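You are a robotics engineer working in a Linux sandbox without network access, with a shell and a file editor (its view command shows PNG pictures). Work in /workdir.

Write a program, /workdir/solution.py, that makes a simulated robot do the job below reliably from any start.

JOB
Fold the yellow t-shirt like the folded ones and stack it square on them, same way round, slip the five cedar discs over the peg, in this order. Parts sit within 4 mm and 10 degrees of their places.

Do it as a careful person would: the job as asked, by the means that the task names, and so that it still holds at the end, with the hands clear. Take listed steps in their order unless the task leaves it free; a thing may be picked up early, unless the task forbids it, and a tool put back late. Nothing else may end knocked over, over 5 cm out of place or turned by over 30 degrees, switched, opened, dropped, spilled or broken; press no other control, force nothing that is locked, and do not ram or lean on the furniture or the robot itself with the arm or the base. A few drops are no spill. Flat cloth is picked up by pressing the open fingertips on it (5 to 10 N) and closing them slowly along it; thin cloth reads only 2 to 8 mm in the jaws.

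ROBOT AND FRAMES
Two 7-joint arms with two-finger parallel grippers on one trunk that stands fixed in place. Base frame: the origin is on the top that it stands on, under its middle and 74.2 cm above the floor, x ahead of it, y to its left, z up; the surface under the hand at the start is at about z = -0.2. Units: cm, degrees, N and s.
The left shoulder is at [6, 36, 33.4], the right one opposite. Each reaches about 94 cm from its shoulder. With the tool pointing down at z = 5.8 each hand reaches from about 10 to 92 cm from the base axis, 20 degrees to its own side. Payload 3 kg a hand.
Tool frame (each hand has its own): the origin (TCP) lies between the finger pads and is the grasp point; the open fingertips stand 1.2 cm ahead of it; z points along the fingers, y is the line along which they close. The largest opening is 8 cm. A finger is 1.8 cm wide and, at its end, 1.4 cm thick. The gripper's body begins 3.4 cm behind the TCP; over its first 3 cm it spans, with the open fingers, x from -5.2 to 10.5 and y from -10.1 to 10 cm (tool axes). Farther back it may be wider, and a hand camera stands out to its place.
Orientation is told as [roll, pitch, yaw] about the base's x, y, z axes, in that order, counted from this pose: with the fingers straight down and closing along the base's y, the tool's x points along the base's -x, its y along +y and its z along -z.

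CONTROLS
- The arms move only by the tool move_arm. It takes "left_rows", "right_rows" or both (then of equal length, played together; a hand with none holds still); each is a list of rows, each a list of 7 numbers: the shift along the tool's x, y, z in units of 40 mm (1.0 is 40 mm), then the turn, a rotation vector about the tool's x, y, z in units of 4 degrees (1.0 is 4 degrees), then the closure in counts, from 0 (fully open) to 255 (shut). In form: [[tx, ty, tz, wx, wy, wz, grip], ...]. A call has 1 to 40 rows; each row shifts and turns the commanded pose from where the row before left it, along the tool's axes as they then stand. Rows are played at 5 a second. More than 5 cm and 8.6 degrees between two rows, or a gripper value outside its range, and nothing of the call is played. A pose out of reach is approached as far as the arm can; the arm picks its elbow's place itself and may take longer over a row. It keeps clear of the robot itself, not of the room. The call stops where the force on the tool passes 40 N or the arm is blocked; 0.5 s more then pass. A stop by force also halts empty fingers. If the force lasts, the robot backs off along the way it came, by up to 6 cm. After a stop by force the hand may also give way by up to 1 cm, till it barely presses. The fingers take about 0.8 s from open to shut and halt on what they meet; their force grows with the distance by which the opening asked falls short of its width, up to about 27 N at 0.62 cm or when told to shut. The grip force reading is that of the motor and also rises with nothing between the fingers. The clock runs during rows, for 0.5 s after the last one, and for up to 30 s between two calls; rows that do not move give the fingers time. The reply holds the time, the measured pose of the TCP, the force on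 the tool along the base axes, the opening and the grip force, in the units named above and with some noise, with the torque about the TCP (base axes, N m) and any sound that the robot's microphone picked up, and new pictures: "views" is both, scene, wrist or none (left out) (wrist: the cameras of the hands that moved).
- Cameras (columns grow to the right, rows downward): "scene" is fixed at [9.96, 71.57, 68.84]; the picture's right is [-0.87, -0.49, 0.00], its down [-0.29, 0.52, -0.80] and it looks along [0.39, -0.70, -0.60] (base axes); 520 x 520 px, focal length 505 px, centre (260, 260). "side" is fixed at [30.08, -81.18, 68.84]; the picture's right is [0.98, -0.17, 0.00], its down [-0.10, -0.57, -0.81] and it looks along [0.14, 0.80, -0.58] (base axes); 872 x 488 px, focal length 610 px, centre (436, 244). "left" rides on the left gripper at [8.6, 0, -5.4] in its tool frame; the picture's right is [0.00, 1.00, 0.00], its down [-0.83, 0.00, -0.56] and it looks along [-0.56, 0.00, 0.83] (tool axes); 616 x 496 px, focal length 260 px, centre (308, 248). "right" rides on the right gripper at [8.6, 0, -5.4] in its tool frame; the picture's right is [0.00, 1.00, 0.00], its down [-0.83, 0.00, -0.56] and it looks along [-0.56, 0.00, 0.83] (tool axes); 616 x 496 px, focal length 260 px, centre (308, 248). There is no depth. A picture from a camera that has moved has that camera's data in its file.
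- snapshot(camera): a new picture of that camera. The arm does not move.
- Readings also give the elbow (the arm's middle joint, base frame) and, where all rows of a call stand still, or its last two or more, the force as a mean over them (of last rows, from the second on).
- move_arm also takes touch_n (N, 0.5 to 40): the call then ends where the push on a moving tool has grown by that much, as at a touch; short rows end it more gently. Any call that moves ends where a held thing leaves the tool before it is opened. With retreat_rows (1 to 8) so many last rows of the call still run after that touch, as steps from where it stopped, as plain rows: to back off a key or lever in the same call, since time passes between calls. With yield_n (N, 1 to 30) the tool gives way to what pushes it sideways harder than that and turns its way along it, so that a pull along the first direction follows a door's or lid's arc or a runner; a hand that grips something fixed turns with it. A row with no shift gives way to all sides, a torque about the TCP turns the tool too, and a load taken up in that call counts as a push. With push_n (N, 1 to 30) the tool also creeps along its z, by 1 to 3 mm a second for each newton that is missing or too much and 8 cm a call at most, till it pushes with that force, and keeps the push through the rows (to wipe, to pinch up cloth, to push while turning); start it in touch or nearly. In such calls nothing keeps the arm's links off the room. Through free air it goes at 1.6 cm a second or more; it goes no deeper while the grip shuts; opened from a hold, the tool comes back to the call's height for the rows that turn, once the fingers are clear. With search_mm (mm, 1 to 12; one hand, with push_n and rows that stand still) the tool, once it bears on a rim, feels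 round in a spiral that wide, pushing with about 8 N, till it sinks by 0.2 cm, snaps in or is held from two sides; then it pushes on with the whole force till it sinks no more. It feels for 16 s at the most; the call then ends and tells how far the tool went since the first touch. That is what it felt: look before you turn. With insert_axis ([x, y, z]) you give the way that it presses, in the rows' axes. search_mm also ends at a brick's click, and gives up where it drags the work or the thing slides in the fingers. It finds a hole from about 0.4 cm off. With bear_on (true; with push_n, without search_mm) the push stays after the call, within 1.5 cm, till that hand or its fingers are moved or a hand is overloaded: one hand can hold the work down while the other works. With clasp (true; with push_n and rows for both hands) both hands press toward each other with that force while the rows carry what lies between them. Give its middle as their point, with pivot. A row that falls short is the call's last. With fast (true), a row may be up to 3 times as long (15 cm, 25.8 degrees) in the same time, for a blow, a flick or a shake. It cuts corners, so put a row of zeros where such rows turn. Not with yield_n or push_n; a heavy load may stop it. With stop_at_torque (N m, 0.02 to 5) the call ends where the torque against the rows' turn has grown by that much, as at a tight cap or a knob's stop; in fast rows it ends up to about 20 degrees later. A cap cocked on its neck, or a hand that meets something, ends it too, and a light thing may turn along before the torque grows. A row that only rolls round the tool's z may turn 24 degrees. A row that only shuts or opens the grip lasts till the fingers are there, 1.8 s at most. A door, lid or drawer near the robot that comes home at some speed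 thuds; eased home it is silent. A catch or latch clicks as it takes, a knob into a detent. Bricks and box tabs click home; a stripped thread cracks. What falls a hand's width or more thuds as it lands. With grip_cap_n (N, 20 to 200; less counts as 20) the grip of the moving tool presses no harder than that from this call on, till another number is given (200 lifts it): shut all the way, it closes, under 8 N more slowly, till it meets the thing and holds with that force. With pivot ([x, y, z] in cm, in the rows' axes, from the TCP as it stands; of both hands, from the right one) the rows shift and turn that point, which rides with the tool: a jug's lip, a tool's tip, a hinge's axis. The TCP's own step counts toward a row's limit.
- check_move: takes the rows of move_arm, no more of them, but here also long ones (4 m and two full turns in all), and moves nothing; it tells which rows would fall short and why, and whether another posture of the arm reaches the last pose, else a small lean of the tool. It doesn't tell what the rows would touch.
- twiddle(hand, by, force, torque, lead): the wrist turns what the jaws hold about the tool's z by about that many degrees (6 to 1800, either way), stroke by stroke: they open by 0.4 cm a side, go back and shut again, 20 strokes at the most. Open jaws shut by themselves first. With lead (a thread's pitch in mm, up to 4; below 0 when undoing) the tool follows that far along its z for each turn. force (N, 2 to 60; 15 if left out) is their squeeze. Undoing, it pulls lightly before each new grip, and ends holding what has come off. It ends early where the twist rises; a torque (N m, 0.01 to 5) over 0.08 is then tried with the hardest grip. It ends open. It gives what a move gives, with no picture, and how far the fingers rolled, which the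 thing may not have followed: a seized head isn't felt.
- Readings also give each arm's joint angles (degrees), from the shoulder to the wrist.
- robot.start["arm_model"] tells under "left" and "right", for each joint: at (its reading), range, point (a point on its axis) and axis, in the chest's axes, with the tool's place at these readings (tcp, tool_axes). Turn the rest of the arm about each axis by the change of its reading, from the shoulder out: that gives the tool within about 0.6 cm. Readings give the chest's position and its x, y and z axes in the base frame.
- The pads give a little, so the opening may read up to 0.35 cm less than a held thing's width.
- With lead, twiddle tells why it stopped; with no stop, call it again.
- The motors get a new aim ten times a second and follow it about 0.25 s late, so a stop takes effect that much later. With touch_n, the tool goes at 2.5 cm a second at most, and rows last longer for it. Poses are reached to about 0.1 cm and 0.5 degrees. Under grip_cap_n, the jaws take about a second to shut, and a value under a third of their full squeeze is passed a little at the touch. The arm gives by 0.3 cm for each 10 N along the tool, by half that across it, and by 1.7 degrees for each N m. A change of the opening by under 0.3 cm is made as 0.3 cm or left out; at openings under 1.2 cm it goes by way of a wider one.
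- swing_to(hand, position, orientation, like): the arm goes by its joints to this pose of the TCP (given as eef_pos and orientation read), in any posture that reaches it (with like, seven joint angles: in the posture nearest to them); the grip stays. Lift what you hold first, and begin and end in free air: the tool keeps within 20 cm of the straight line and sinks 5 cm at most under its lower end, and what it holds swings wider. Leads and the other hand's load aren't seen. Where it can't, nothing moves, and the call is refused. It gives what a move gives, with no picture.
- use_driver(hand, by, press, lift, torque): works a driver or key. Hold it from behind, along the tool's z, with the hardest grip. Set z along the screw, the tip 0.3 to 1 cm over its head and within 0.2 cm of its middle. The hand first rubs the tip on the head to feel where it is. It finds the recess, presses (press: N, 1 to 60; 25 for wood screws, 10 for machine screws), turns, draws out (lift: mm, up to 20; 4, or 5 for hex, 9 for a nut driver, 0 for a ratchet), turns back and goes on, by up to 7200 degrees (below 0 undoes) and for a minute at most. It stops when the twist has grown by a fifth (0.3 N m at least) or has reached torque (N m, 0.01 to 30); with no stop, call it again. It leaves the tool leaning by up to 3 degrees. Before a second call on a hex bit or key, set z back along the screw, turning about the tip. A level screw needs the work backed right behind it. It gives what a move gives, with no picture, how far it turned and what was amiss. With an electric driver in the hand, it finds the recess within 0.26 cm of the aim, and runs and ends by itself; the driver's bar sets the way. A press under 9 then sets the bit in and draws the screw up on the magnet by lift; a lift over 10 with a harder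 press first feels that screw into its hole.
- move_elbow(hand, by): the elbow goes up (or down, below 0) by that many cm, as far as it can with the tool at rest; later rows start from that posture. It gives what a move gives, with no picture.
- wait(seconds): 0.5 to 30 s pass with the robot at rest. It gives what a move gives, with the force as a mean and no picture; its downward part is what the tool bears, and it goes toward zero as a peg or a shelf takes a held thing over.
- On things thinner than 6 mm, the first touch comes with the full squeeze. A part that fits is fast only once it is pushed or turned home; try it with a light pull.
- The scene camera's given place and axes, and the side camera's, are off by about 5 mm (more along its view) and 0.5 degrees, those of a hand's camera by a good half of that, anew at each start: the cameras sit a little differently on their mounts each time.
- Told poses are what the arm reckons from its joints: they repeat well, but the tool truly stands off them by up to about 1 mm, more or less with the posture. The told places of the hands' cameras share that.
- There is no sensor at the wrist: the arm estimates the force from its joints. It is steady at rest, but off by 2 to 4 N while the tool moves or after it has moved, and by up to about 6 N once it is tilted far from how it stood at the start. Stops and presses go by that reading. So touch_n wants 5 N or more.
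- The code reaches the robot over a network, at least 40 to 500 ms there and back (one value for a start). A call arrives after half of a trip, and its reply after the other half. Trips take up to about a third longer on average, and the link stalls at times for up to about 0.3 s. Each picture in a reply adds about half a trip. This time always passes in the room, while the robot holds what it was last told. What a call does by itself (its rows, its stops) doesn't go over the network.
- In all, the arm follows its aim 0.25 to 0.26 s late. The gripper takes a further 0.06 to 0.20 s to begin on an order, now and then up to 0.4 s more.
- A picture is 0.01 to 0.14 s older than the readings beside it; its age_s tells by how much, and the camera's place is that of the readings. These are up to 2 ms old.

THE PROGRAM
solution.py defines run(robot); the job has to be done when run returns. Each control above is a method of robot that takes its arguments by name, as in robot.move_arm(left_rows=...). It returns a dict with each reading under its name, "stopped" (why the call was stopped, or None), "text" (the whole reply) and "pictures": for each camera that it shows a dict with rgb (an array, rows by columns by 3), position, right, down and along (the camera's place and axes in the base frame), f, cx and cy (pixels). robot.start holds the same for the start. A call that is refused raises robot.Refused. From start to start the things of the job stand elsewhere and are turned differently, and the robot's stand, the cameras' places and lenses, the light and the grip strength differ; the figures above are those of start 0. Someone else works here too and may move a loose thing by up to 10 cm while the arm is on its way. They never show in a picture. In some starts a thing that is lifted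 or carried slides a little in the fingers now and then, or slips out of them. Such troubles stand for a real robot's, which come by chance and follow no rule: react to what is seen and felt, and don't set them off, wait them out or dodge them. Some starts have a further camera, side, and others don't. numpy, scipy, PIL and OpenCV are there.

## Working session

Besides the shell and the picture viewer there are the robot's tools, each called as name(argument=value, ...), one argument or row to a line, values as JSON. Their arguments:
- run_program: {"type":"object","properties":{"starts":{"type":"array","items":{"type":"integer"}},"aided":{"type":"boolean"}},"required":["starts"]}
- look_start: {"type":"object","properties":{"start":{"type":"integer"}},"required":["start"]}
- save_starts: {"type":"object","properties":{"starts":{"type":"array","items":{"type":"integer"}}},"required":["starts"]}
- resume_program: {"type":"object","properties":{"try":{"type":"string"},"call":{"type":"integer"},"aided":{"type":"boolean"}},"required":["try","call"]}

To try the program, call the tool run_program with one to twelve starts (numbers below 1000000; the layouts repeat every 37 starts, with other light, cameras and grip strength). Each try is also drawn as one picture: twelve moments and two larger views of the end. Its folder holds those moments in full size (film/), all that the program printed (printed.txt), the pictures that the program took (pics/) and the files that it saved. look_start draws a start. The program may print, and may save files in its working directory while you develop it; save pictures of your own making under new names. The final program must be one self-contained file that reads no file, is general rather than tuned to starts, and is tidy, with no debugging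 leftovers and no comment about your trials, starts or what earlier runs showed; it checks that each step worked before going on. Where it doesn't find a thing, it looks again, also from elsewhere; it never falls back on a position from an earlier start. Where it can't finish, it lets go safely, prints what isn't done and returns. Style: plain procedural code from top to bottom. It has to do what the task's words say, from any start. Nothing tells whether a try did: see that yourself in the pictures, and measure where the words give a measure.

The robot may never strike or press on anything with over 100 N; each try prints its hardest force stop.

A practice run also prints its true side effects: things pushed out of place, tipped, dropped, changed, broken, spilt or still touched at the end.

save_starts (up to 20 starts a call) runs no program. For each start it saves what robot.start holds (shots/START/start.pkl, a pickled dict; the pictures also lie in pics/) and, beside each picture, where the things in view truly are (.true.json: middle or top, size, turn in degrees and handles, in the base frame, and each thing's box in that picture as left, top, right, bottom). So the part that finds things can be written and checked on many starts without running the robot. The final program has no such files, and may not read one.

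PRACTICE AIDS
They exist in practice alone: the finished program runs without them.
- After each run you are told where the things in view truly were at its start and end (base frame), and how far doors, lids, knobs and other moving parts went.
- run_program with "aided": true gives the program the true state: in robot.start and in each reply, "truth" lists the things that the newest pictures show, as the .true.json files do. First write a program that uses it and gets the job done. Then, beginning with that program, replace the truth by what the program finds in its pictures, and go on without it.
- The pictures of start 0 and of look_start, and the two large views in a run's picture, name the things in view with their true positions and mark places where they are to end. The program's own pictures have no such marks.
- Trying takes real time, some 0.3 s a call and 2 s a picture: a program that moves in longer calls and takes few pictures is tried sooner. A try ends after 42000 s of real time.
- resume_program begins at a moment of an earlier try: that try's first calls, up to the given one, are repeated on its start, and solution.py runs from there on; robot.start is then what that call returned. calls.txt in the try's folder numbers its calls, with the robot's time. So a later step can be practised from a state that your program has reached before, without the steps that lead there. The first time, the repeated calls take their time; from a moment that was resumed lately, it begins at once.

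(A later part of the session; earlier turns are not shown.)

```bash
cd /workdir; cat src/1_base.py src/4_plan.py
```

```text
"""Fold the yellow t-shirt, stack it on the folded ones, then slip the five cedar discs over the peg.

Units are cm, degrees and N, in the base frame. A hand's pose is [x, y, z, yaw, lean_x, lean_y]:
the lean tells which way, and by how many degrees, the wrist stands off from straight above the fingers.
"""
import cv2
import numpy as np
from scipy import ndimage, optimize
from scipy.spatial.transform import Rotation

# The robot.
HANDS = ("left", "right")
SHOULDER = {"left": np.array([6.0, 36.0, 33.4]), "right": np.array([6.0, -36.0, 33.4])}
MID_YAW = {"left": -45.0, "right": 45.0}
DOWN = np.diag([-1.0, 1.0, -1.0])
CAMERA = np.array([8.6, 0.0, -5.4])
TIP = 1.2
HULL = np.array([(10.3, 2.3, -4.4), (10.3, -2.3, -4.4), (6, 0, -3.4), (3, 10, -3.4), (3, -10, -3.4), (-3, 10, -3.4),
                 (-3, -10, -3.4), (0, 5, -3.4), (0, -5, -3.4), (-5.2, 0, -3.4)])
# Its fixed parts as upright cylinders: x, y, radius, foot, top.
POSTS = [(-1, 0, 2.5, 0, 120), (0, 0, 4.5, 0, 12), (5, 36, 10, 0, 60), (5, -36, 10, 0, 60),
         (6, 36, 13, 27, 40), (6, -36, 13, 27, 40)]

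# The flat shirt: u runs across from its middle line, v from the hem to the collar.
HALF_SHIRT = np.array([[0, 0], [15.9, 0], [15.9, 25], [18.5, 22.5], [24.7, 29], [13.3, 37], [6.2, 40.3],
                       [5.3, 41.6], [3.5, 39.9], [0, 39.5]])
SHIRT = np.vstack([HALF_SHIRT, HALF_SHIRT[::-1] * [-1, 1]])
DOT = np.array([0.0, 30.0])
LANDMARKS = {"hem": HALF_SHIRT[1], "sleeve": HALF_SHIRT[4], "shoulder": HALF_SHIRT[5]}
# The two-handed holds that open a shirt out, from the last one back to the first.
STEPS = ("crease", "edge", "diagonal", "sleeves")
PINCH_Z, LAY_Z, ROLL = 1.8, 2.8, 18
# A pinch this wide takes the layers underneath as well.
WIDE_PINCH = 7.0
PILE_TOP = 4.8

# The cedar discs.
DISCS, DISC_RADIUS, DISC_HEIGHT = 5, 1.8, 1.6
BOARD_TOP, PEG_TOP = 0.8, 9.6

# Maps of the table are indexed [x, y], with PX cells a centimetre.
PX = 5
MAP_CORNER = np.array([-15.0, -110.0])
CELLS = MAP_CORNER + np.indices((115 * PX, 185 * PX)).transpose(1, 2, 0) / PX

# The robot, its last readings, and what has been found out about the table.
world = {}


# ---------------------------------------------------------------- geometry

def unit(angle):
    return np.stack([np.cos(np.radians(angle)), np.sin(np.radians(angle))], -1)


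def heading(v):
    return np.degrees(np.arctan2(v[..., 1], v[..., 0]))


def length(v):
    return np.linalg.norm(v, axis=-1)


def wrap(angle):
    return (angle + 180) % 360 - 180


def frame_at(origin, angle):
    """A plane frame is three rows: its origin and its two axes."""
    return np.array([origin, unit(angle), unit(angle + 90)])


def out_of(frame, points):
    points = np.asarray(points, float)
    return (frame[..., :1, :] if points.ndim > 1 else frame[..., 0, :]) + points @ frame[..., 1:, :]


def into(frame, points):
    return (points - frame[0]) @ frame[1:].T


def resample(polygon, step):
    closed = np.vstack([polygon, polygon[:1]])
    walked = np.r_[0, np.cumsum(length(np.diff(closed, axis=0)))]
    return np.stack([np.interp(np.arange(0, walked[-1], step), walked, c) for c in closed.T], 1)


def sample(grid, points):
    cells = (np.asarray(points, float)[..., :2] - MAP_CORNER) * PX
    return ndimage.map_coordinates(grid, cells.reshape(-1, 2).T, order=1, mode="nearest").reshape(cells.shape[:-1])


def depth_in(mask):
    """The distance to a region's rim: above zero inside it, below zero outside."""
    inside, outside = (cv2.distanceTransform(m.astype(np.uint8), cv2.DIST_L2, 0) for m in (mask, ~mask))
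    return np.clip(np.where(mask, inside - 0.5, 0.5 - outside) / PX, -200, 200)


def region(polygon):
    corners = np.round((polygon - MAP_CORNER)[:, ::-1] * PX * 16).astype(np.int32)
    return cv2.fillPoly(np.zeros(CELLS.shape[:2], np.uint8), [corners], 1, shift=4) > 0


# ---------------------------------------------------------------- the arms

def place(hand, xy, z, yaw, lean=(0, 0)):
    """A pose, or many, with the yaw counted within the wrist's range."""
    xy, lean = np.asarray(xy, float), np.asarray(lean, float)
    mid = heading(xy[..., :2] - SHOULDER[hand][:2]) + MID_YAW[hand]
    return np.stack(np.broadcast_arrays(xy[..., 0], xy[..., 1], z, mid + wrap(yaw - mid), lean[..., 0], lean[..., 1]), -1)


def raised(q, by):
    return q + np.array([0, 0, by, 0, 0, 0])


def backed(q, by):
    """A pose drawn back along its fingers."""
    return q - np.r_[by * tool_axes(q)[:, 2], 0, 0, 0]


def tool_axes(q):
    rows = q.reshape(-1, 6)
    lean = Rotation.from_rotvec(rows[:, [5, 4, 3]] * [-1, 1, 0], degrees=True).as_matrix()
    yaw = Rotation.from_rotvec(rows[:, [5, 4, 3]] * [0, 0, 1], degrees=True).as_matrix()
    return (lean @ yaw @ DOWN).reshape(q.shape[:-1] + (3, 3))


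def reading(hand, name):
    return world["reply"][hand + "_" + name]


def measured_axes(hand):
    return Rotation.from_euler("xyz", reading(hand, "orientation"), degrees=True).as_matrix() @ DOWN


def pose(hand):
    axes, position = measured_axes(hand), reading(hand, "eef_pos")
    lean = unit(heading(-axes[:, 2])) * np.degrees(np.arccos(np.clip(-axes[2, 2], -1, 1)))
    upright = Rotation.from_rotvec([lean[1], -lean[0], 0], degrees=True).as_matrix() @ axes
    return place(hand, position, position[2], heading(-upright[:, 0]), lean)


def is_at(hand, q):
    off = pose(hand) - q
    return length(off[:3]) < 1.2 and length(wrap(off[3:])) < 6


def clear_of_work(hand):
    """A hand's pose, lifted over all that is on the table."""
    return raised(pose(hand), max(0, world["table_z"] + 17 - pose(hand)[2]))


def clearance(q, points, gap):
    """How far points keep from the fingers, the palm and the camera of a hand at these poses."""
    local = (points - q[..., None, :3]) @ tool_axes(q)
    local[..., 1] = abs(local[..., 1])
    boxes = np.array([[(-0.9, gap / 2, -3.4), (0.9, gap / 2 + 1.7, TIP)], [(-4, 0, -25), (4, 10.1, -3.4)],
                      [(-5.2, 0, -25), (11, 2.5, -3.4)]])
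    return np.min([length(local - np.clip(local, low, high)).min(-1) for low, high in boxes], axis=0)


def leeway(hand, q):
    """By how many cm poses keep within the arm's reach and clear of the robot and the things on the table."""
    axes = tool_axes(q)
    along = axes[..., 2]
    stem = q[..., :3] - 20.7 * along
    outward = (stem - SHOULDER[hand]) * [1, 1, 0]
    offset = outward - along * np.sum(outward * along, -1, keepdims=True)
    wrist = stem - 8.8 * offset / length(offset)[..., None]
    span = length(wrist - SHOULDER[hand])
    twist = abs(wrap(q[..., 3] - heading(outward) - MID_YAW[hand]))
    room = [70.5 - span, span - 22.5, length(outward) - 21, (158 - twist) / 4]
    hull = q[..., None, :3] + HULL @ np.swapaxes(axes, -1, -2)
    for x, y, radius, foot, top in POSTS:
        parts = [(hull, 1.0), (stem[..., None, :], 5.0)] + [(wrist[..., None, :], 8.0)] * int(y != SHOULDER[hand][1])
        for points, thick in parts:
            over = abs(points[..., 2] - (foot + top) / 2) - (top - foot) / 2
            room.append(np.maximum(np.hypot(points[..., 0] - x, points[..., 1] - y) - radius, over).min(-1) - thick)
    for depth, top in world["obstacles"].values():
        room.append(2 * np.maximum(-sample(depth, hull), hull[..., 2] - world["table_z"] - top).min(-1))
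    if "peg" in world:
        room.append(2 * clearance(q, world["peg"] - np.outer([0, 2.5, 5, 7.5], (0, 0, 1)), 6) - 3)
    return np.min(room, axis=0)


def counts(gap):
    return float(np.clip(255 * (1 - gap / 8), 0, 255))


def play(rows, **options):
    world["reply"] = world["robot"].move_arm(**{hand + "_rows": r for hand, r in rows.items()}, **options)
    return not world["reply"]["stopped"]


def rows_through(hand, path):
    position, axes, rows = np.array(reading(hand, "eef_pos")), measured_axes(hand), []
    for q, turned in zip(path, tool_axes(path)):
        step = np.r_[axes.T @ (q[:3] - position), Rotation.from_matrix(axes.T @ turned).as_rotvec(degrees=True)]
        rows.append([*map(float, step / 4), counts(world["gap"][hand])])
        position, axes = q[:3], turned
    return rows


def follow(paths, **options):
    """Play a row for each pose of the hands' paths. True if the hands arrived."""
    for first in range(0, max(map(len, paths.values())), 40):
        parts = {hand: path[first:first + 40] for hand, path in paths.items()}
        rows = {hand: rows_through(hand, part) for hand, part in parts.items()}
        stride = max(max(length(row[:3]) / 1.22, length(row[3:6]) / 2.1) for r in rows.values() for row in r)
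        if stride > 3 or not play(rows, **options, **({"fast": True} if stride > 1 else {})):
            return False
        if not all(is_at(hand, part[-1]) for hand, part in parts.items()):
            return False
    return True


def go(*stops, speed=22.0, turn=38.0, gap=None, **options):
    """Move through stops, each a dict of a pose for every moving hand. True if the hands arrived.

    Where an arm falls short, its elbow is moved and it goes on from there."""
    ways = {hand: np.array([pose(hand)] + [stop[hand] for stop in stops]) for hand in stops[0]}
    if gap is not None:
        world["gap"].update(dict.fromkeys(ways, gap))
    steps = np.diff(list(ways.values()), axis=1)
    seconds = np.maximum(length(steps[..., :3]) / speed, length(steps[..., 3:]) / turn).max(0)
    due = np.r_[0, np.cumsum(5 * seconds + 1e-6)]
    ticks = np.linspace(0, due[-1], int(np.ceil(due[-1])) + 1)[1:]
    paths = {hand: np.stack([np.interp(ticks, due, c) for c in way.T], 1) for hand, way in ways.items()}
    for shift in (20, -6, None):
        if follow(paths, **options):
            return True
        text = world["reply"]["text"]
        if shift is None or world["reply"]["stopped"]:
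            return False
        if "other arm" in text and len(paths) == 2 and length(pose("left")[:3] - pose("right")[:3]) < 30:
            world["reply"] = world["robot"].move_elbow(hand="right", by=-6)
        else:
            for hand in [hand for hand in paths if hand + " hand out of reach" in text]:
                world["reply"] = world["robot"].move_elbow(hand=hand, by=shift)
        reached = np.argmin(sum(length((path - pose(hand)) / (1, 1, 1, 2, 2, 2)) for hand, path in paths.items()))
        paths = {hand: path[reached:] for hand, path in paths.items()}


def travel(*stops, gap=None):
    return go(*stops, speed=48, turn=95, gap=gap)


def swing_straight(hand, q):
    robot, sign = world["robot"], np.sign(MID_YAW[hand])
    azimuth = heading(backed(q, 20)[:3] - SHOULDER[hand])
    try:
        world["reply"] = robot.swing_to(
            hand=hand, position=q[:3].tolist(),
            orientation=Rotation.from_matrix(tool_axes(q) @ DOWN).as_euler("xyz", degrees=True).tolist(),
            like=[float(sign * azimuth), 15, 0, 110, 0, 55, float(sign * (azimuth - q[3]))])
    except robot.Refused:
        return False
    return is_at(hand, q)


def swing(hand, q):
    """Lift a hand and bring it to a pose by the arm's joints, so that the elbow ends upright. True if it arrived.

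    Where the direct way is barred, the hand is turned farther out, where it has more room."""
    if not is_at(hand, clear_of_work(hand)):
        go({hand: clear_of_work(hand)})
    if swing_straight(hand, q):
        return True
    roomy = place(hand, (44, 0.7 * SHOULDER[hand][1]), 30, q[3], q[4:])
    go({hand: np.r_[0.75 * pose(hand)[:3] + 0.25 * roomy[:3], pose(hand)[3:]]})
    return swing_straight(hand, roomy) and (swing_straight(hand, q) or go({hand: q}, speed=15))


def touch_down(hand, q):
    """Lower a hand slowly toward a pose until it touches. True if it touched."""
    go({hand: q}, speed=1.0, touch_n=6)
    return bool(world["reply"]["stopped"])


def grip(hands, gaps, **options):
    world["gap"].update(dict.fromkeys(hands, gaps[-1]))
    return play(dict.fromkeys(hands, [[0, 0, 0, 0, 0, 0, counts(gap)] for gap in gaps]), **options)


def let_go(hands, gap):
    """Open the fingers and draw them back."""
    grip(hands, [gap])
    return go({hand: backed(pose(hand), 7) for hand in hands})


# ---------------------------------------------------------------- planning holds and lays

def pair(left, right, height, rolls=(0,)):
    """Both hands' poses at two points, with the cameras outward and the wrists leaning apart, and their leeway.

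    rolls are further leans across the hands' line, to choose from."""
    line, width = heading(left - right), length(left - right)
    stop, room = {}, [(115 - abs(wrap(line - 90))) / 6, width - 6]
    leans = [(lean, least, roll) for roll in rolls for lean, least in ((10, 22), (20, 0), (0, 28), (-12, 38))]
    for hand, point, outward in (("left", left, line), ("right", right, line + 180)):
        poses = np.array([place(hand, point, world["table_z"] + height, outward + 180, roll + lean * unit(outward))
                          for lean, _, roll in leans])
        rooms = np.minimum(leeway(hand, poses), [width - least for _, least, _ in leans])
        best = np.argmax(np.minimum(rooms, 2.5), axis=0)[None]
        stop[hand] = np.take_along_axis(poses, best[..., None], 0)[0]
        room.append(np.take_along_axis(rooms, best, 0)[0])
    return stop, np.min(room, axis=0)


def left_first(a, b):
    return abs(wrap(heading(a - b) - 95)) < 90


def pinch_room(a, b, either_way=True):
    first = np.expand_dims(left_first(a, b) | (not either_way), -1)
    room = pair(np.where(first, a, b), np.where(first, b, a), PINCH_Z)[1]
    return np.min([room, 2 * sample(world["free"], a) - 3, 2 * sample(world["free"], b) - 3], axis=0)


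def strain(room):
    return 1.4 * np.maximum(0, 2.5 - room) ** 2


def placements(shape, lines):
    """Frames (origin, toward the left hand, toward the trailing cloth) in which a shape lies on bare table, and their cost."""
    x, y, line, side = (g.ravel() for g in np.meshgrid(np.arange(-16, 11, 2), np.arange(-16, 17, 2), lines, (-90, 90)))
    frames = np.stack([out_of(world["work"], np.c_[x, y]), unit(line), unit(line + side)], 1)
    frames[:, 0] = out_of(frames, -(shape.min(0) + shape.max(0)) / 2)
    cost = 8 * np.mean(np.maximum(0, 1.5 - sample(world["free"], out_of(frames, shape))) ** 2, axis=1)
    keep = cost < cost.min() + 25
    return frames[keep], (cost + 0.02 * np.hypot(x, y))[keep]


def lay_stop(frames, width, behind, height, roll=0):
    ends = [out_of(frames, (side * width / 2, behind)) for side in (1, -1)]
    return pair(*ends, height, [-r * frames[..., 2, :] for r in (roll, ROLL - roll, -ROLL)])


def plan_lay(held, face, then):
    """Where to lay the shirt down when the hands hold these two points of it (left, right).

    face is 1 if the flat shirt's u and v are counted as seen from its front, -1 if from its back, and 0 if
    either side may end up on top. then(lands) gives the cost of the steps that follow, from where points land."""
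    width = length(held[0] - held[1])
    hold = frame_at(held.mean(0), heading(held[0] - held[1]))
    hold[2] *= np.sign(into(hold, np.array([0, 21.0]))[1])

    def hanging(points):
        along, down = np.moveaxis(into(hold, np.asarray(points, float)), -1, 0)
        return np.stack([along, abs(down) - 1], -1)

    shape = hanging(SHIRT_RIM[::2])
    drop = shape[:, 1].max() + 1
    frames, cost = placements(shape, np.arange(30, 151, 10))
    cost = cost + 30 * (face * np.linalg.det(frames[:, 1:]) * np.linalg.det(hold[1:]) < 0)
    room = np.minimum(lay_stop(frames, width, 0, LAY_Z, ROLL)[1], lay_stop(frames, width, 0, LAY_Z + 7, ROLL)[1])
    order = np.argsort(cost + 3 * strain(room))[:1500]
    frames, cost, room = frames[order], cost[order], room[order]
    cost = cost + then(lambda point: out_of(frames, hanging(point)))
    plans = []
    for short in (-3, 0, 3, 6, 9):
        rooms = np.minimum(room, lay_stop(frames, width + 2, drop - short, drop + 4)[1])
        costs = cost + 3 * strain(rooms) + 1000 * (rooms < 0) + 0.12 * (short + 3) ** 2
        best = np.argmin(costs)
        plans.append({"cost": costs[best], "frame": frames[best], "width": width, "drop": drop, "run": drop - short})
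    return min(plans, key=lambda plan: plan["cost"])


def side_of(name, side):
    return LANDMARKS[name] * (side, 1)


def crease_ends(side):
    u = world["pile"]["size"][1] / 2 - 0.25
    return np.array([[side * u, 1.3], [side * u, np.interp(u, *HALF_SHIRT[[6, 5]].T) - 1.3]])


def cross_ends():
    """Where the left and the right hand lift the shirt once its sides are folded."""
    depth, width = world["pile"]["size"]
    return np.array([[side * (width / 2 - 3.9), SHIRT[:, 1].max() - depth - 0.5] for side in (1, -1)])


def later_cost(step, side, lands):
    """How hard the steps after this one will be, given where the shirt's points land."""
    def cost(a, b):
        return np.minimum(strain(pinch_room(lands(a), lands(b))), 60)

    if step == "sleeves":
        return np.minimum(*[cost(side_of("hem", s), side_of("sleeve", -s))
                            + 20 * ~left_first(lands(side_of("hem", s)), lands(side_of("sleeve", -s))) for s in (1, -1)])
    if step == "diagonal":
        return cost(side_of("hem", side), side_of("shoulder", side))
    if step == "edge":
        return np.minimum(cost(*crease_ends(1)), cost(*crease_ends(-1)))
    return 2 * cost(*crease_ends(-side)) + 3 * strain(pinch_room(*map(lands, cross_ends()), False))


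def pinch_spot(shirt, lie, point, inward=None):
    """Where to pinch a point of the shirt's rim, and how far the outline misses it there."""
    ring = unit(np.arange(0, 360, 10))
    if inward is None:
        inward = unit(heading((in_shirt(point + 2.5 * ring) > 0) @ ring))
        expected, within = on_table(lie, [point, point + inward])
        found = shirt["outline"][np.argmin(length(shirt["outline"] - (expected + 4 * (expected - within))))]
        return found + 1.5 * inward_from(shirt, found), length(found - expected)
    steps = np.arange(-4, 8, 0.2)
    line = on_table(lie, point + steps[:, None] * inward)
    first = np.argmax(sample(shirt["depth"], line) > 1.2)
    return line[first], abs(steps[first])


def holds_on(shirt, lie):
    """The two-handed holds that this lie offers, each a step on the way to the first side fold."""
    face = face_of(lie, shirt)
    choices = [("sleeves", 1, [side_of("sleeve", 1), side_of("sleeve", -1)])]
    for side in (1, -1):
        choices += [("diagonal", side, [side_of("hem", side), side_of("sleeve", -side)]),
                    ("edge", side, [side_of("hem", side), side_of("shoulder", side)])]
        if face == 1 and all(past_crease(lie, crease_ends(side)) < -3):
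            choices.append(("crease", side, crease_ends(side)))
    holds = []
    for step, side, held in choices:
        inward = np.array([[0, 1], [0, -1]]) if step == "crease" else [None, None]
        spots, misses = zip(*[pinch_spot(shirt, lie, point, way) for point, way in zip(held, inward)])
        room = pinch_room(*spots)
        if room < 0 or max(misses) > 3.9 or not all(lies_single(lie, point) for point in held):
            continue
        order = [0, 1] if left_first(*spots) else [1, 0]
        holds.append({"step": step, "side": side, "held": np.array(held)[order], "spots": np.array(spots)[order],
                      "face": face * (step in ("edge", "crease")),
                      "cost": 45 * STEPS.index(step) + 2 * strain(room) + 4 * sum(np.maximum(0, np.array(misses) - 1) ** 2)})
    return sorted(holds, key=lambda hold: hold["cost"])


def best_hold(shirt, lie, last):
    best = None
    for hold in holds_on(shirt, lie):
        hold["cost"] += 40 * last.count(hold["step"])
        if best is None or hold["cost"] < best["cost"]:
            hold["lay"] = plan_lay(hold["held"], hold["face"], lambda lands: later_cost(hold["step"], hold["side"], lands))
            hold["cost"] += hold["lay"]["cost"]
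            if hold["lay"]["cost"] < 1000 and (best is None or hold["cost"] < best["cost"]):
                best = hold
    return best


def hold_by_tips(shirt):
    """Two far-apart corners of a shirt whose lie isn't known."""
    tips, best = tips_of(shirt)[:6], None
    for blunt_a, a, _ in tips:
        for blunt_b, b, _ in tips:
            if length(a - b) > 33 and left_first(a, b) and pinch_room(a, b) > 0:
                cost = 60 * (blunt_a + blunt_b) - length(a - b) + strain(pinch_room(a, b))
                if best is None or cost < best["cost"]:
                    best = {"step": "tips", "spots": np.array([a, b]), "cost": cost}
    if best:
        best["lay"] = plan_lay(np.array([side_of("hem", 1), side_of("sleeve", -1)]), 0, lambda lands: later_cost("diagonal", 1, lands))
    return best if best and best["lay"]["cost"] < 1000 else None


def plan_trail(hand):
    """Stops along which one hand trails the hanging shirt out, so that both its ends can be pinched."""
    shape = np.array([[-24, 0], [-10, 5], [-10, -5], [5, 9], [5, -9], [22, 6], [22, -6]], float)
    frames, cost = placements(shape, np.arange(30, 171, 10))
    cost = cost + sum(np.minimum(strain(pinch_room(out_of(frames, (20, t)), out_of(frames, (-22, 0)))), 30) for t in (-5, 5))
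    now, way, plans = pose(hand), 1 if hand == "right" else -1, []
    for run in (48, 40, 30, 20, 10):
        line = heading(frames[:, 1])
        yaw = line + 180 * (hand == "left")
        low = place(hand, out_of(frames, (-22 * way, 0)), world["table_z"] + LAY_Z, yaw, -10 * unit(yaw))
        high = place(hand, out_of(frames, ((run - 22) * way, 0)), world["table_z"] + 53, yaw, -10 * unit(yaw))
        room = np.minimum(leeway(hand, low), leeway(hand, high))
        costs = cost + 3 * strain(room) + 1000 * (room < 0) + 2 * (48 - run)
        plans.append((costs.min(), high[np.argmin(costs)], low[np.argmin(costs)]))
    high, low = min(plans, key=lambda plan: plan[0])[1:]
    return [{hand: q} for q in (raised(now, max(0, world["table_z"] + 30 - now[2])), high, low)]
```

```bash
cd /workdir; cat src/2_vision.py src/3_model.py src/7_run.py; cat dev/tail.py
```

```text
# ---------------------------------------------------------------- seeing

def eye_pose(hand, spot, height, yaw, tilt=0.0):
    """The pose with the hand's camera over a spot, looking down, or by tilt degrees ahead."""
    q = place(hand, spot, world["table_z"] + height, yaw, unit(yaw) * (34.2 - tilt))
    q[..., :3] -= tool_axes(q) @ CAMERA
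    return q


def picture(hand):
    return world["robot"].snapshot(camera=hand)["pictures"][hand]


def seen_at(pic, points):
    """The colours that a hand's picture shows at these points, and whether it sees them past its open fingers."""
    rays = points - pic["position"]
    ahead = np.maximum(rays @ np.asarray(pic["along"]), 1e-3)
    right, down = rays @ np.asarray(pic["right"]) / ahead, rays @ np.asarray(pic["down"]) / ahead
    col, row = pic["cx"] + pic["f"] * right - 0.5, pic["cy"] + pic["f"] * down - 0.5
    smooth = cv2.GaussianBlur(pic["rgb"].astype(np.float32), (0, 0), 0.7)
    rgb = cv2.remap(smooth, col.astype(np.float32), row.astype(np.float32), cv2.INTER_LINEAR) + 4
    seen = (col > 1) & (col < smooth.shape[1] - 2) & (row > 1) & (down < 0.7) & ((down < 0.26) | (abs(right) < 0.3))
    return rgb, seen


def top_view(pic, height):
    return seen_at(pic, np.dstack([CELLS, np.full(CELLS.shape[:2], world["table_z"] + height)]))


def redness(rgb):
    return (rgb[..., 0] - rgb[..., 1]) / np.maximum(rgb[..., 0], rgb[..., 1])


def yellowness(rgb):
    return 1 - rgb[..., 2] / rgb[..., 1] - 1.3 * abs(redness(rgb))


def tidied(mask, operation, size):
    kernel = cv2.getStructuringElement(cv2.MORPH_ELLIPSE, (int(size * PX) | 1,) * 2)
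    return cv2.morphologyEx(mask.astype(np.uint8), operation, kernel) > 0


def largest(mask):
    labels, count = ndimage.label(mask)
    return labels == 1 + np.argmax(np.bincount(labels.ravel())[1:]) if count else mask


def area(mask):
    return mask.sum() / PX ** 2


def outline_of(mask):
    contours = cv2.findContours(mask.astype(np.uint8), cv2.RETR_EXTERNAL, cv2.CHAIN_APPROX_NONE)[0]
    return resample(MAP_CORNER + max(contours, key=len)[:, 0, ::-1] / PX, 0.7)


def box_of(outline, angle):
    """The rectangle that an outline follows best, as a frame (x within 45 degrees of angle) and its size."""
    angles = angle + np.arange(-45, 45, 0.5)
    spans = [np.percentile(outline @ unit(angles + turn).T, [7, 93], axis=0) for turn in (0, 90)]
    best = np.argmin(np.diff(spans[0], axis=0) * np.diff(spans[1], axis=0))
    frame = frame_at((0, 0), angles[best])
    low, high = into(frame, outline).min(0), into(frame, outline).max(0)
    return frame_at(out_of(frame, (low + high) / 2), angles[best]), high - low


def find_pile(pic):
    """The top folded shirt: a frame whose x runs from its collar to its fold, and its size."""
    rgb, seen = top_view(pic, 4.2)
    green = -redness(rgb)
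    bright = seen & (rgb[..., 1] > 0.4 * np.percentile(rgb[..., 1][seen], 80)) & (rgb[..., 1] > 0.9 * rgb[..., 2])
    level = (np.percentile(green[bright], 40) + np.sort(green[bright])[-150 * PX ** 2:].min()) / 2
    labels, count = ndimage.label(tidied(bright & (green > level), cv2.MORPH_OPEN, 0.8))
    for label in 1 + np.flatnonzero(np.bincount(labels.ravel())[1:] > 200 * PX ** 2):
        mask = ndimage.binary_fill_holes(labels == label)
        frame, size = box_of(outline_of(mask), 0)
        if size[0] < size[1]:
            frame, size = box_of(outline_of(mask), heading(frame[2]))
        if size[0] < 30 and area(mask) > 0.7 * size.prod():
            along = into(frame, CELLS[mask])[:, 0]
            if np.sum(along > size[0] / 2 - 2) < np.sum(along < 2 - size[0] / 2):
                frame = frame_at(frame[0], heading(-frame[1]))
            return {"frame": frame, "size": size, "mask": mask, "whole": seen[tidied(mask, cv2.MORPH_DILATE, 2)].all()}
    return None


def find_shirt(pic, height=0.5):
    """The yellow shirt as seen from above, with the place of the red dot of its print if that shows."""
    rgb, seen = top_view(pic, height)
    yellow = yellowness(rgb)
    lit = seen & (world["on_table"] > -4) & (rgb[..., 1] > 25)
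    if area(lit) < 150:
        return None
    cloth = np.sort(yellow[lit])[-100 * PX ** 2]
    wood = min(np.median(yellow[lit & (yellow > -0.03) & (yellow < cloth - 0.2)]), 0.25) if cloth > 0.35 else 1
    mask = tidied(lit & (yellow > (cloth + wood) / 2), cv2.MORPH_OPEN, 0.6)
    tint = redness(rgb) - np.median(redness(rgb)[lit])
    printed = tidied(mask, cv2.MORPH_DILATE, 5) & lit & (abs(tint) > 0.15) & (world["free"] > 1) & (rgb.max(-1) > 50)
    printed &= (tint < 0) | (rgb[..., 0] > 0.7 * np.median(rgb[..., 0][lit]))
    mask = ndimage.binary_fill_holes(largest(tidied(mask | tidied(printed, cv2.MORPH_OPEN, 0.6), cv2.MORPH_CLOSE, 1.4)))
    if area(mask) < 100:
        return None
    dot = largest(tidied(mask & (redness(rgb) > np.median(redness(rgb)[mask]) + 0.25), cv2.MORPH_OPEN, 1.0))
    return {"mask": mask, "depth": depth_in(mask), "outline": outline_of(mask), "rgb": rgb,
            "dot": CELLS[dot].mean(0) if area(dot) > 3 else None,
            "whole": seen[tidied(mask, cv2.MORPH_DILATE, 1)].all()}


def ring_of(grid, radius):
    """A map's values on a circle round each cell."""
    return np.array([np.roll(grid, shift, (0, 1)) for shift in np.round(unit(np.arange(0, 360, 30)) * radius * PX).astype(int)])


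def peaks_of(score, least):
    peaks = (score == ndimage.maximum_filter(score, 3 * PX)) & (score > least)
    spots = []
    for peak, top in sorted(zip(CELLS[peaks].tolist(), score[peaks]), key=lambda found: -found[1]):
        weights = np.maximum(0, score - top / 2) * (length(CELLS - peak) < 1.2)
        spots.append(np.average(CELLS.reshape(-1, 2), axis=0, weights=weights.ravel()))
    return spots


def find_peg(pic, near, within):
    """The peg, from a picture taken about straight above it: a spot of pale wood with the brown board all round."""
    rgb, seen = top_view(pic, near[2] - world["table_z"])
    pale = np.log(cv2.GaussianBlur(np.maximum(2 * rgb[..., 1] - rgb[..., 2], 4), (0, 0), 0.15 * PX))
    score = pale - ring_of(pale, 1.6).max(0)
    spots = peaks_of(score * (seen & (length(CELLS - near[:2]) < within) & (rgb[..., 2] < 0.85 * rgb[..., 0])), 0.2)
    return np.r_[spots[0], near[2]] if spots else None


def find_discs(pic, height=2.2, on_rim=False):
    """The middles of orange rings whose tops are at about this height over the table, or of any small orange spots."""
    rgb, seen = top_view(pic, height)
    orange = cv2.GaussianBlur(rgb[..., 0] - rgb[..., 1], (0, 0), 0.12 * PX) * seen
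    ring, around = np.sort(ring_of(orange, 1.2), axis=0), np.sort(ring_of(orange, DISC_RADIUS + 0.9), axis=0)
    score = np.minimum(ring[1] - orange, 1.3 * (ring[1] - around[6])) / (abs(ring[6]) + 15)
    if on_rim:
        spot = cv2.GaussianBlur(orange, (0, 0), 0.8 * PX)
        score = 1.25 * (spot - around[10]) / (abs(spot) + 15) * ring_of(seen, 3).all(0)
    return peaks_of(score * (world["on_table"] > 0), 0.25)


def find_edge(pic, middle, angle, reach):
    """The table's edge that lies toward angle from a spot: its outward normal and its offset along that."""
    best = (-np.inf, None, None)
    offsets = np.arange(8, 60, 0.5)
    for normal in angle + np.arange(-8, 8.1, 1):
        points = out_of(frame_at(middle, normal), np.stack(np.meshgrid(offsets, np.arange(-reach, reach), indexing="ij"), -1))
        rgb, seen = seen_at(pic, np.dstack([points, np.full(points.shape[:2], world["table_z"])]))
        wood = np.minimum(yellowness(rgb), 0.15) + 0.1 * np.log(rgb[..., 1])
        drop = np.where(seen[:-3] & seen[3:], np.clip(wood[:-3] - wood[3:], -0.3, 0.3), 0).mean(1)
        drop = ndimage.gaussian_filter1d(drop, 1)
        if drop.max() > best[0]:
            best = (drop.max(), unit(normal), middle @ unit(normal) + offsets[np.argmax(drop)] + 0.75)
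    return best[1:]


def map_table(pics):
    """Note where the table ends, which part of it is bare, and the middle of the room for folding."""
    pile = world["pile"]["frame"]
    far, far_at = find_edge(pics["right"], out_of(pile, (-5, -40)), heading(pile[1]), 22)
    side, side_at = find_edge(pics["right"], out_of(pile, (-8, -40)), heading(far) - 90, 20)
    world["on_table"] = np.minimum(far_at - CELLS @ far, side_at - CELLS @ side).astype(np.float32)
    world["work"] = frame_at(np.linalg.solve([far, side], [far_at - 20, (side_at + pile[0] @ side + 10) / 2]), heading(far))
    views = {hand: top_view(pic, 0.5) for hand, pic in pics.items()}
    nearer = length(CELLS - pics["left"]["position"][:2]) < length(CELLS - pics["right"]["position"][:2]) + 20
    things = np.zeros(CELLS.shape[:2], bool)
    for hand, share in (("left", nearer), ("right", ~(nearer & views["left"][1]))):
        rgb, seen = views[hand]
        seen = seen & (world["on_table"] > 1.5)
        things |= seen & share & (redness(rgb) > np.median(redness(rgb)[seen]) + 0.14) & (rgb[..., 0] > 35)
    labels = ndimage.label(tidied(things, cv2.MORPH_OPEN, 1.0))[0]
    things = (labels > 0) & (np.bincount(labels.ravel())[labels] > 25 * PX ** 2)
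    stack = tidied(world["pile"]["mask"], cv2.MORPH_DILATE, 1.5)
    bare = ~(things | tidied(stack, cv2.MORPH_DILATE, 3))
    for x, y, radius, foot, top in POSTS:
        bare &= (CELLS[..., 0] > x + min(radius, 9)) | (abs(CELLS[..., 1] - y) > radius)
    world["free"] = np.minimum(depth_in(bare), world["on_table"])
    world["obstacles"].update(low=(depth_in(things), 3.0), pile=(depth_in(stack), 5.0))


def bare_spot(room):
    """A pose of the right hand just over the table, where there is room and both hands reach."""
    room = np.minimum(room, 13) - 0.05 * length(CELLS - world["peg"][:2])
    spots = CELLS[::PX, ::PX][((room > 1) & (CELLS[..., 1] < world["peg"][1]))[::PX, ::PX]]
    poses = {hand: place(hand, spots, world["table_z"] + 3.2, heading(spots - SHOULDER[hand][:2]) + 2 * MID_YAW[hand]) for hand in HANDS}
    return poses["right"][np.argmax(sample(room, spots) + 5 * np.minimum(leeway("right", poses["right"]), 4)
                                    + 0.5 * np.minimum(leeway("left", poses["left"]), 4))]


def feel_table(shirt):
    """Find the table's height with the right hand's fingertips."""
    q = bare_spot(np.minimum(world["free"], -shirt["depth"]))
    look_from({"left": rest_pose("left"), "right": raised(q, 14)})
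    if go({"right": q}, gap=3):
        for _ in range(4):
            if touch_down("right", raised(q, -4.5)):
                grip(["right"], [3] * 5, push_n=9)
            if reading("right", "ft_force")[2] > 5.5:
                world["table_z"] = pose("right")[2] - TIP
                return go({"right": raised(q, 14)})
    return False


def look_from(stop):
    """Lift the hands off the work and bring them to these poses with open fingers."""
    if not travel({hand: clear_of_work(hand) for hand in stop}, stop, gap=8):
        for hand in 2 * list(stop):
            if not is_at(hand, stop[hand]):
                swing(hand, stop[hand])


def rest_pose(hand):
    return place(hand, (46, 26) if hand == "left" else (30, -66), 34, -60 if hand == "left" else 30)


def survey():
    """Find the pile, the peg, the table's edges and height, and the room to work in."""
    for spot, beside in [((48, 12), (6, 0)), ((55, 28), (8, 3)), ((45, -8), (8, -3)), ((35, 20), (3, 0)), ((60, 5), (7, 0))]:
        look_from({"left": eye_pose("left", spot, 52, 0, 8), "right": eye_pose("right", np.add(spot, (0, -50)), 50, 0, 8)})
        pile = find_pile(picture("left"))
        if pile is None:
            continue
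        ahead = frame_at(pile["frame"][0], wrap(4 * heading(pile["frame"][1])) / 4)
        before_pile = out_of(ahead, np.subtract((-pile["size"][0] / 2, 0), beside))
        look_from({"left": eye_pose("left", before_pile, 48, heading(ahead[1]), 12),
                   "right": eye_pose("right", out_of(ahead, (-2, -46)), 52, heading(ahead[1]), 10)})
        pics = {hand: picture(hand) for hand in HANDS}
        pile, peg = find_pile(pics["left"]), find_peg(pics["left"], np.r_[before_pile, PEG_TOP], 9)
        if pile is None or peg is None:
            continue
        world.update(pile=pile, peg=peg)
        map_table(pics)
        shirt = find_shirt(pics["right"]) or look_at_shirt()
        if shirt and feel_table(shirt) and look_at_pile():
            world["peg"][2] = world["table_z"] + PEG_TOP
            map_table(pics)
            return True
    return False


def over_pile():
    """The left hand's picture from straight above the pile."""
    pile = world["pile"]["frame"]
    look_from({"right": rest_pose("right"), "left": eye_pose("left", pile[0], 44, heading(pile[1]), 6)})
    return picture("left")


def look_at_pile():
    pile = find_pile(over_pile())
    if pile and pile["whole"]:
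        world["pile"] = pile
    return pile is world["pile"]


def look_at_shirt():
    """See the whole shirt from above with the right hand's camera, from several places if need be."""
    for hand, limit in (("left", 75), ("right", 115)):
        if np.abs(reading(hand, "joint angles")[:5:2]).max() > limit:
            look_from({"left": rest_pose("left"), "right": rest_pose("right")})
            swing(hand, rest_pose(hand))
    work, shirt = world["work"], None
    spots = [out_of(work, offset) for offset in [(0, 0), (0, 25), (-12, -15), (10, -10)]]
    for spot in spots:
        if shirt:
            spot = (shirt["outline"].min(0) + shirt["outline"].max(0)) / 2
        look_from({"left": rest_pose("left"), "right": eye_pose("right", spot, 50, heading(work[1]), 10)})
        shirt = find_shirt(picture("right"))
        if shirt and shirt["whole"]:
            break
    return shirt


# ---------------------------------------------------------------- how the shirt lies

SHIRT_RIM = resample(SHIRT, 1.5)
SHIRT_DEPTH = depth_in(region(SHIRT + (40, 0)))


def in_shirt(points):
    return sample(SHIRT_DEPTH, points + (40, 0))


def past_crease(lie, points):
    """A lie is [x, y, turn, crease angle, crease offset]: the flat shirt, folded once along a line, on the table."""
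    return (points - (0, 21)) @ unit(lie[3]) - lie[4]


def mirrored(lie, points):
    return points - 2 * past_crease(lie, points)[..., None] * unit(lie[3])


def on_table(lie, points):
    points = np.asarray(points, float)
    return out_of(frame_at(lie[:2], lie[2]), np.where(past_crease(lie, points)[..., None] > 0, mirrored(lie, points), points))


def misfit(lie, shirt):
    rim = into(frame_at(lie[:2], lie[2]), shirt["outline"][::2])
    inside = np.minimum(np.maximum(in_shirt(rim), in_shirt(mirrored(lie, rim))), -past_crease(lie, rim) - 0.3)
    outside = np.minimum(sample(shirt["depth"], on_table(lie, SHIRT_RIM)), 0)
    dot = 0 if shirt["dot"] is None else max(0, length(on_table(lie, DOT) - shirt["dot"]) - 1.5)
    return np.r_[inside, outside, [dot] * 8]


def refine(lie, shirt):
    for scale in (2.0, 0.7):
        lie = optimize.least_squares(misfit, lie, args=(shirt,), loss="cauchy", f_scale=scale, x_scale=[1, 1, 3, 3, 1], max_nfev=20).x
    return np.minimum(abs(misfit(lie, shirt)), 4).mean(), lie


def fit_shirt(shirt):
    """The lie that explains the shirt's outline best, and its mean error."""
    angles = np.arange(0, 360, 5)
    rays = unit(angles)
    seen = (shirt["outline"] @ rays.T).max(0)
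    turned = (np.arange(len(angles)) - np.arange(len(angles))[:, None]) % len(angles)
    guesses = []
    for angle in range(0, 360, 10):
        for offset in range(0, 28, 2):
            extent = (on_table([0, 0, 0, angle, offset], SHIRT_RIM) @ rays.T).max(0)
            gaps = seen - extent[turned]
            shifts = 2 * gaps @ rays / len(angles)
            errors = abs(gaps - shifts @ rays.T).mean(1)
            for turn in np.flatnonzero((errors < np.roll(errors, 1)) & (errors <= np.roll(errors, -1)) & (errors < 2.2)):
                lie = np.r_[shifts[turn], angles[turn], angle, offset]
                guesses.append((np.minimum(abs(misfit(lie, shirt)), 4).mean(), lie))
    starts = []
    for error, lie in sorted(guesses, key=lambda guess: guess[0]):
        if len(starts) < 10 and all(abs(wrap(lie[2:4] - other[2:4])).max() > 25 for other in starts):
            starts.append(lie)
    return min([refine(lie, shirt) for lie in starts], key=lambda fit: fit[0], default=(np.inf, None))


def face_of(lie, shirt):
    """1 if the main part of the shirt lies face up, -1 if face down, 0 if that can't be seen."""
    part = -1 if past_crease(lie, DOT) > 0 else 1
    if abs(past_crease(lie, DOT)) < 1:
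        return 0
    if shirt["dot"] is not None:
        return part
    return -part if in_shirt(mirrored(lie, DOT)) < -1 else 0


def lies_single(lie, point):
    return abs(past_crease(lie, point)) < 3 or in_shirt(mirrored(lie, point)) < -1.5


def inward_from(shirt, point):
    ring = unit(np.arange(0, 360, 10))
    return unit(heading(np.clip(sample(shirt["depth"], point + 2.5 * ring) + 0.3, 0, 0.6) @ ring))


def tips_of(shirt):
    """Corners that stick out of the outline, sharpest first: (bluntness, where to pinch, inward direction)."""
    outline = shirt["outline"]
    blunt = sample(cv2.GaussianBlur(shirt["mask"].astype(np.float32), (0, 0), 3.0 * PX), outline)
    corners = np.flatnonzero(blunt == ndimage.minimum_filter1d(blunt, 13, mode="wrap"))
    tips = [(blunt[i], outline[i], inward_from(shirt, outline[i])) for i in corners[np.argsort(blunt[corners])]]
    return [(b, point + 1.4 * inward, inward) for b, point, inward in tips if sample(world["free"], point + 1.4 * inward) > 1.5]


# ---------------------------------------------------------------- the job

def run(robot):
    world.update(robot=robot, reply=robot.start, gap=dict.fromkeys(HANDS, 8), table_z=0.0, obstacles={}, moves_left=12)
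    if not survey():
        print("Not done: the pile, the peg or the shirt wasn't found. The shirt isn't folded and the discs aren't on the peg.")
    elif not fold_shirt():
        print("Not done: the shirt isn't folded and stacked, and the discs aren't on the peg.")
    elif not thread_discs():
        print("Not done: not all five discs are on the peg.")
    look_from({hand: clear_of_work(hand) for hand in HANDS})


# ================================================================ DEV ONLY
import os, time, pickle, builtins, traceback
START = int(os.getcwd().split("start")[-1].split("_")[0]) if "_start" in os.getcwd() else -1
DEV = {"n": 0, "t0": time.time(), "truth": {}, "im": None}


def log(*a):
    with open("log.txt", "a") as f:
        builtins.print("[%5.1f %4d]" % (world["reply"].get("time", 0), time.time() - DEV["t0"]), *a, file=f)


def r1(v):
    return np.round(np.asarray(v, float), 1).tolist()


def after(name):
    def deco(hook):
        inner = globals().get(name)
        def outer(*a, **k):
            out = inner(*a, **k)
            try:
                hook(out, *a, **k)
            except Exception:
                log("HOOK", traceback.format_exc())
            return out
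        globals()[name] = outer
    return deco


def PXL(q):
    return np.round((np.asarray(q)[..., :2] - MAP_CORNER)[..., ::-1] * PX).astype("int32")


def flush(text=None):
    if DEV["im"] is not None:
        if text:
            DEV["text"].append(text)
        c = PXL(world["work"][0] + (0, 8))
        im = cv2.getRectSubPix(DEV["im"], (470, 320), tuple(map(float, c)))[::-1, ::-1].copy()
        for i, t in enumerate(DEV["text"]):
            cv2.putText(im, t, (3, 315 - 14 * i), 0, .45, (255, 0, 0), 1)
        cv2.imwrite("o%02d.png" % DEV["n"], im)


def picture(hand):
    r = world["robot"].snapshot(camera=hand)
    DEV["things"] = r.get("truth", [])
    for t in DEV["things"]:
        DEV["truth"][t["name"]] = t
    return r["pictures"][hand]


_swing = swing


def swing(hand, q):
    robot = world["robot"]
    class Spy:
        Refused = robot.Refused
        def __getattr__(self, n):
            return getattr(robot, n)
        def swing_to(self, **k):
            try:
                return robot.swing_to(**k)
            except robot.Refused as e:
                log("   REFUSED", r1(k["position"]), r1(k["orientation"]), str(e)[:170])
                raise
    world["robot"] = Spy()
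    try:
        return _swing(hand, q)
    finally:
        world["robot"] = robot


@after("play")
def _(out, rows, **k):
    r = world["reply"]
    extra = [l.replace("out of reach, approached as far as the arm can", "short").split("; the commanded")[0][:150] for l in r["text"].split("\n") if not l.startswith(("left_", "right_", "chest", "time")) and "so far" not in l[:40] and "changed by as much as was asked" not in l and "joints allow a turn" not in l]
    if extra:
        log("   remark:", extra, [reading(h, "finger_gap") for h in HANDS], [np.round(reading(h, "joint angles")).astype(int).tolist() for h in HANDS if h + " hand out" in r["text"]])


@after("go")
def _(out, *stops, **k):
    if not out and "touch_n" not in k:
        log("   GO FAILED", {h: (r1(q), r1(pose(h)), r1(leeway(h, q)), r1(reading(h, "elbow"))) for h, q in stops[-1].items()})
    if "touch_n" in k and len(stops[0]) == 2:
        log("   stretched to %.1f of %.1f" % (length(pose("left")[:2] - pose("right")[:2]), length(stops[-1]["left"][:2] - stops[-1]["right"][:2])), [reading(h, "ft_force") for h in HANDS])


@after("pinch")
def _(out, stop, *a, **k):
    log("   pinch", out, [(h, reading(h, "finger_gap"), reading(h, "finger_force"), r1(pose(h)[2] - world["table_z"])) for h in stop])


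@after("survey")
def _(out):
    log("survey", out, "z %.2f" % world["table_z"], r1(world["pile"]["frame"][0]), r1(heading(world["pile"]["frame"][1])), r1(world["pile"]["size"]), "work", r1(world["work"][0]), r1(heading(world["work"][1])), {k: DEV["truth"].get("folded green t-shirt", {}).get(k) for k in ("centre", "yaw")}, DEV["truth"].get("washing board", {}).get("foot_top_z"))
    pickle.dump({k: v for k, v in world.items() if k not in ("robot", "reply")}, open("world.pkl", "wb"))


@after("find_shirt")
def _(out, pic, *a):
    if out:
        DEV["n"] += 1
        im = np.clip(out["rgb"][..., ::-1], 0, 255).astype("uint8").copy()
        im[abs(world["free"]) < .11] = (0, 255, 0)
        cv2.polylines(im, [PXL(out["outline"])], True, (0, 0, 0), 1)
        t = DEV["truth"].get("yellow t-shirt")
        if t:
            for p, c in zip(t["own_corners"] + [t["neck"]], [(0, 0, 255)] * 2 + [(0, 160, 0)] * 2 + [(0, 0, 0)]):
                cv2.circle(im, tuple(map(int, PXL(p))), 3, c, -1)
        DEV.update(im=im, text=[])
        pickle.dump((pic, t), open("o%02d.pkl" % DEV["n"], "wb"))
        log("look o%02d area %d" % (DEV["n"], area(out["mask"])), "whole" if out["whole"] else "CUT", t and (t["lies_open"], r1(t["top_z"] - world["table_z"])))
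        flush()


@after("fit_shirt")
def _(out, shirt):
    if out[1] is not None:
        cv2.polylines(DEV["im"], [PXL(on_table(out[1], resample(SHIRT, .5)))], True, (255, 0, 0), 1)
        flush("e %.2f face %d" % (out[0], face_of(out[1], shirt)))


def show_hold(out, *a):
    if out:
        for p in out["spots"]:
            cv2.circle(DEV["im"], tuple(map(int, PXL(p))), 6, (255, 0, 255), 2)
        L = out["lay"]
        cv2.polylines(DEV["im"], [PXL(out_of(L["frame"], [(L["width"] / 2, L["run"]), (L["width"] / 2, 0), (-L["width"] / 2, 0)]))], False, (255, 255, 255), 1)
        text = "%s cost %.0f lay %.0f run %.0f/%.0f" % (out["step"], out["cost"], L["cost"], L["run"], L["drop"])
        flush(text)
        log("  ", text)


after("best_hold")(show_hold)
after("hold_by_tips")(show_hold)
for _n in ("give_up_hold", "trail_out", "fold_second_side", "stack_on_pile"):
    after(_n)(lambda out, *a, _n=_n: log("  ", _n, out))
after("locate_peg")(lambda out: log("locate_peg", out, np.round(world["peg"], 2).tolist(), {k: DEV["truth"].get("washing board", {}).get(k) for k in ("centre", "yaw", "foot_top_z")}))
after("find_peg")(lambda out, *a: log("   find_peg", out if out is None else np.round(out, 2).tolist()))


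@after("find_discs")
def _(out, pic, *a):
    T = [t["centre"][:2] for t in DEV.get("things", []) if t["name"] == "cedar disc"]
    log("   discs", r1(out), "err", T and r1([length(np.array(T) - d).min() for d in out]))


after("plan_grasp")(lambda out, *a: log("plan_grasp", out and (out[0], r1(out[1]), r1(leeway(*out))), DEV.pop("short", ""), DEV.pop("why", "")))
after("touch_down")(lambda out, h, by: log("   touch", out, "z %.2f" % (pose(h)[2] - world["table_z"]), np.round(pose(h)[:2], 2).tolist(), reading(h, "ft_force"), reading(h, "finger_gap")))
after("swing")(lambda out, h, q: out or log("   SWING FAILED", h, r1(q), r1(leeway(h, q)), world["reply"]["stopped"]))
after("shortfall")(lambda out, h, way: "fall short" in out and DEV.update(short=DEV.get("short", 0) + 1, why=out[:200]))
after("lower_to_disc")(lambda out, h, *a: log("   lower %.2f" % out, a[1], r1(pose(h)), DEV.pop("short", ""), DEV.pop("why", "")))
for _n in ("fetch_disc", "grip_centred", "slip_over_peg", "thread_discs"):
    after(_n)(lambda out, *a, _n=_n: log("  ", _n, out, [reading(h, "finger_gap") for h in HANDS]))


@after("fault_on_pile")
def _(out):
    s, pile = out[0], world["pile"]["frame"]
    f, size = box_of(s["outline"], heading(pile[1]))
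    t = DEV["truth"].get("yellow t-shirt")
    log("FINAL fault %.1f" % out[1], "at", r1(into(pile, f[0])), r1(wrap(heading(f[1]) - heading(pile[1]))), "size", r1(size), "fill %.2f" % (area(s["mask"]) / size.prod()), t and {k: t[k] for k in ("size", "top_z") if k in t}, t and r1(into(pile, np.array(t["own_corners"] + [t["neck"]])[:, :2])))
    DEV["f"] = DEV.get("f", 0) + 1
    pic = pickle.load(open("o%02d.pkl" % DEV["n"], "rb"))[0]
    g = out_of(pile, np.stack(np.meshgrid(np.arange(17, -17, -.1), np.arange(15, -15, -.1), indexing="ij"), -1))
    im = np.clip(seen_at(pic, np.dstack([g, np.full(g.shape[:2], world["table_z"] + 6)]))[0], 0, 255).astype("uint8")[..., ::-1].copy()
    cv2.rectangle(im, (150 - 94, 170 - 114), (150 + 94, 170 + 114), (255, 0, 0), 1)
    tiles = [im]
    for cam in ("scene", "side"):
        if cam in world["robot"].start["pictures"]:
            p = picture(cam)
            d = np.r_[pile[0], 5] - p["position"]; z = d @ p["along"]
            w = int(p["f"] * 36 / z)
            tiles.append(cv2.resize(cv2.getRectSubPix(np.ascontiguousarray(p["rgb"][..., ::-1]), (w, w), (float(p["cx"] + p["f"] * (d @ p["right"]) / z), float(p["cy"] + p["f"] * (d @ p["down"]) / z))), (340, 340), interpolation=cv2.INTER_CUBIC))
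    cv2.imwrite("final%d.png" % DEV["f"], np.hstack(tiles))
```

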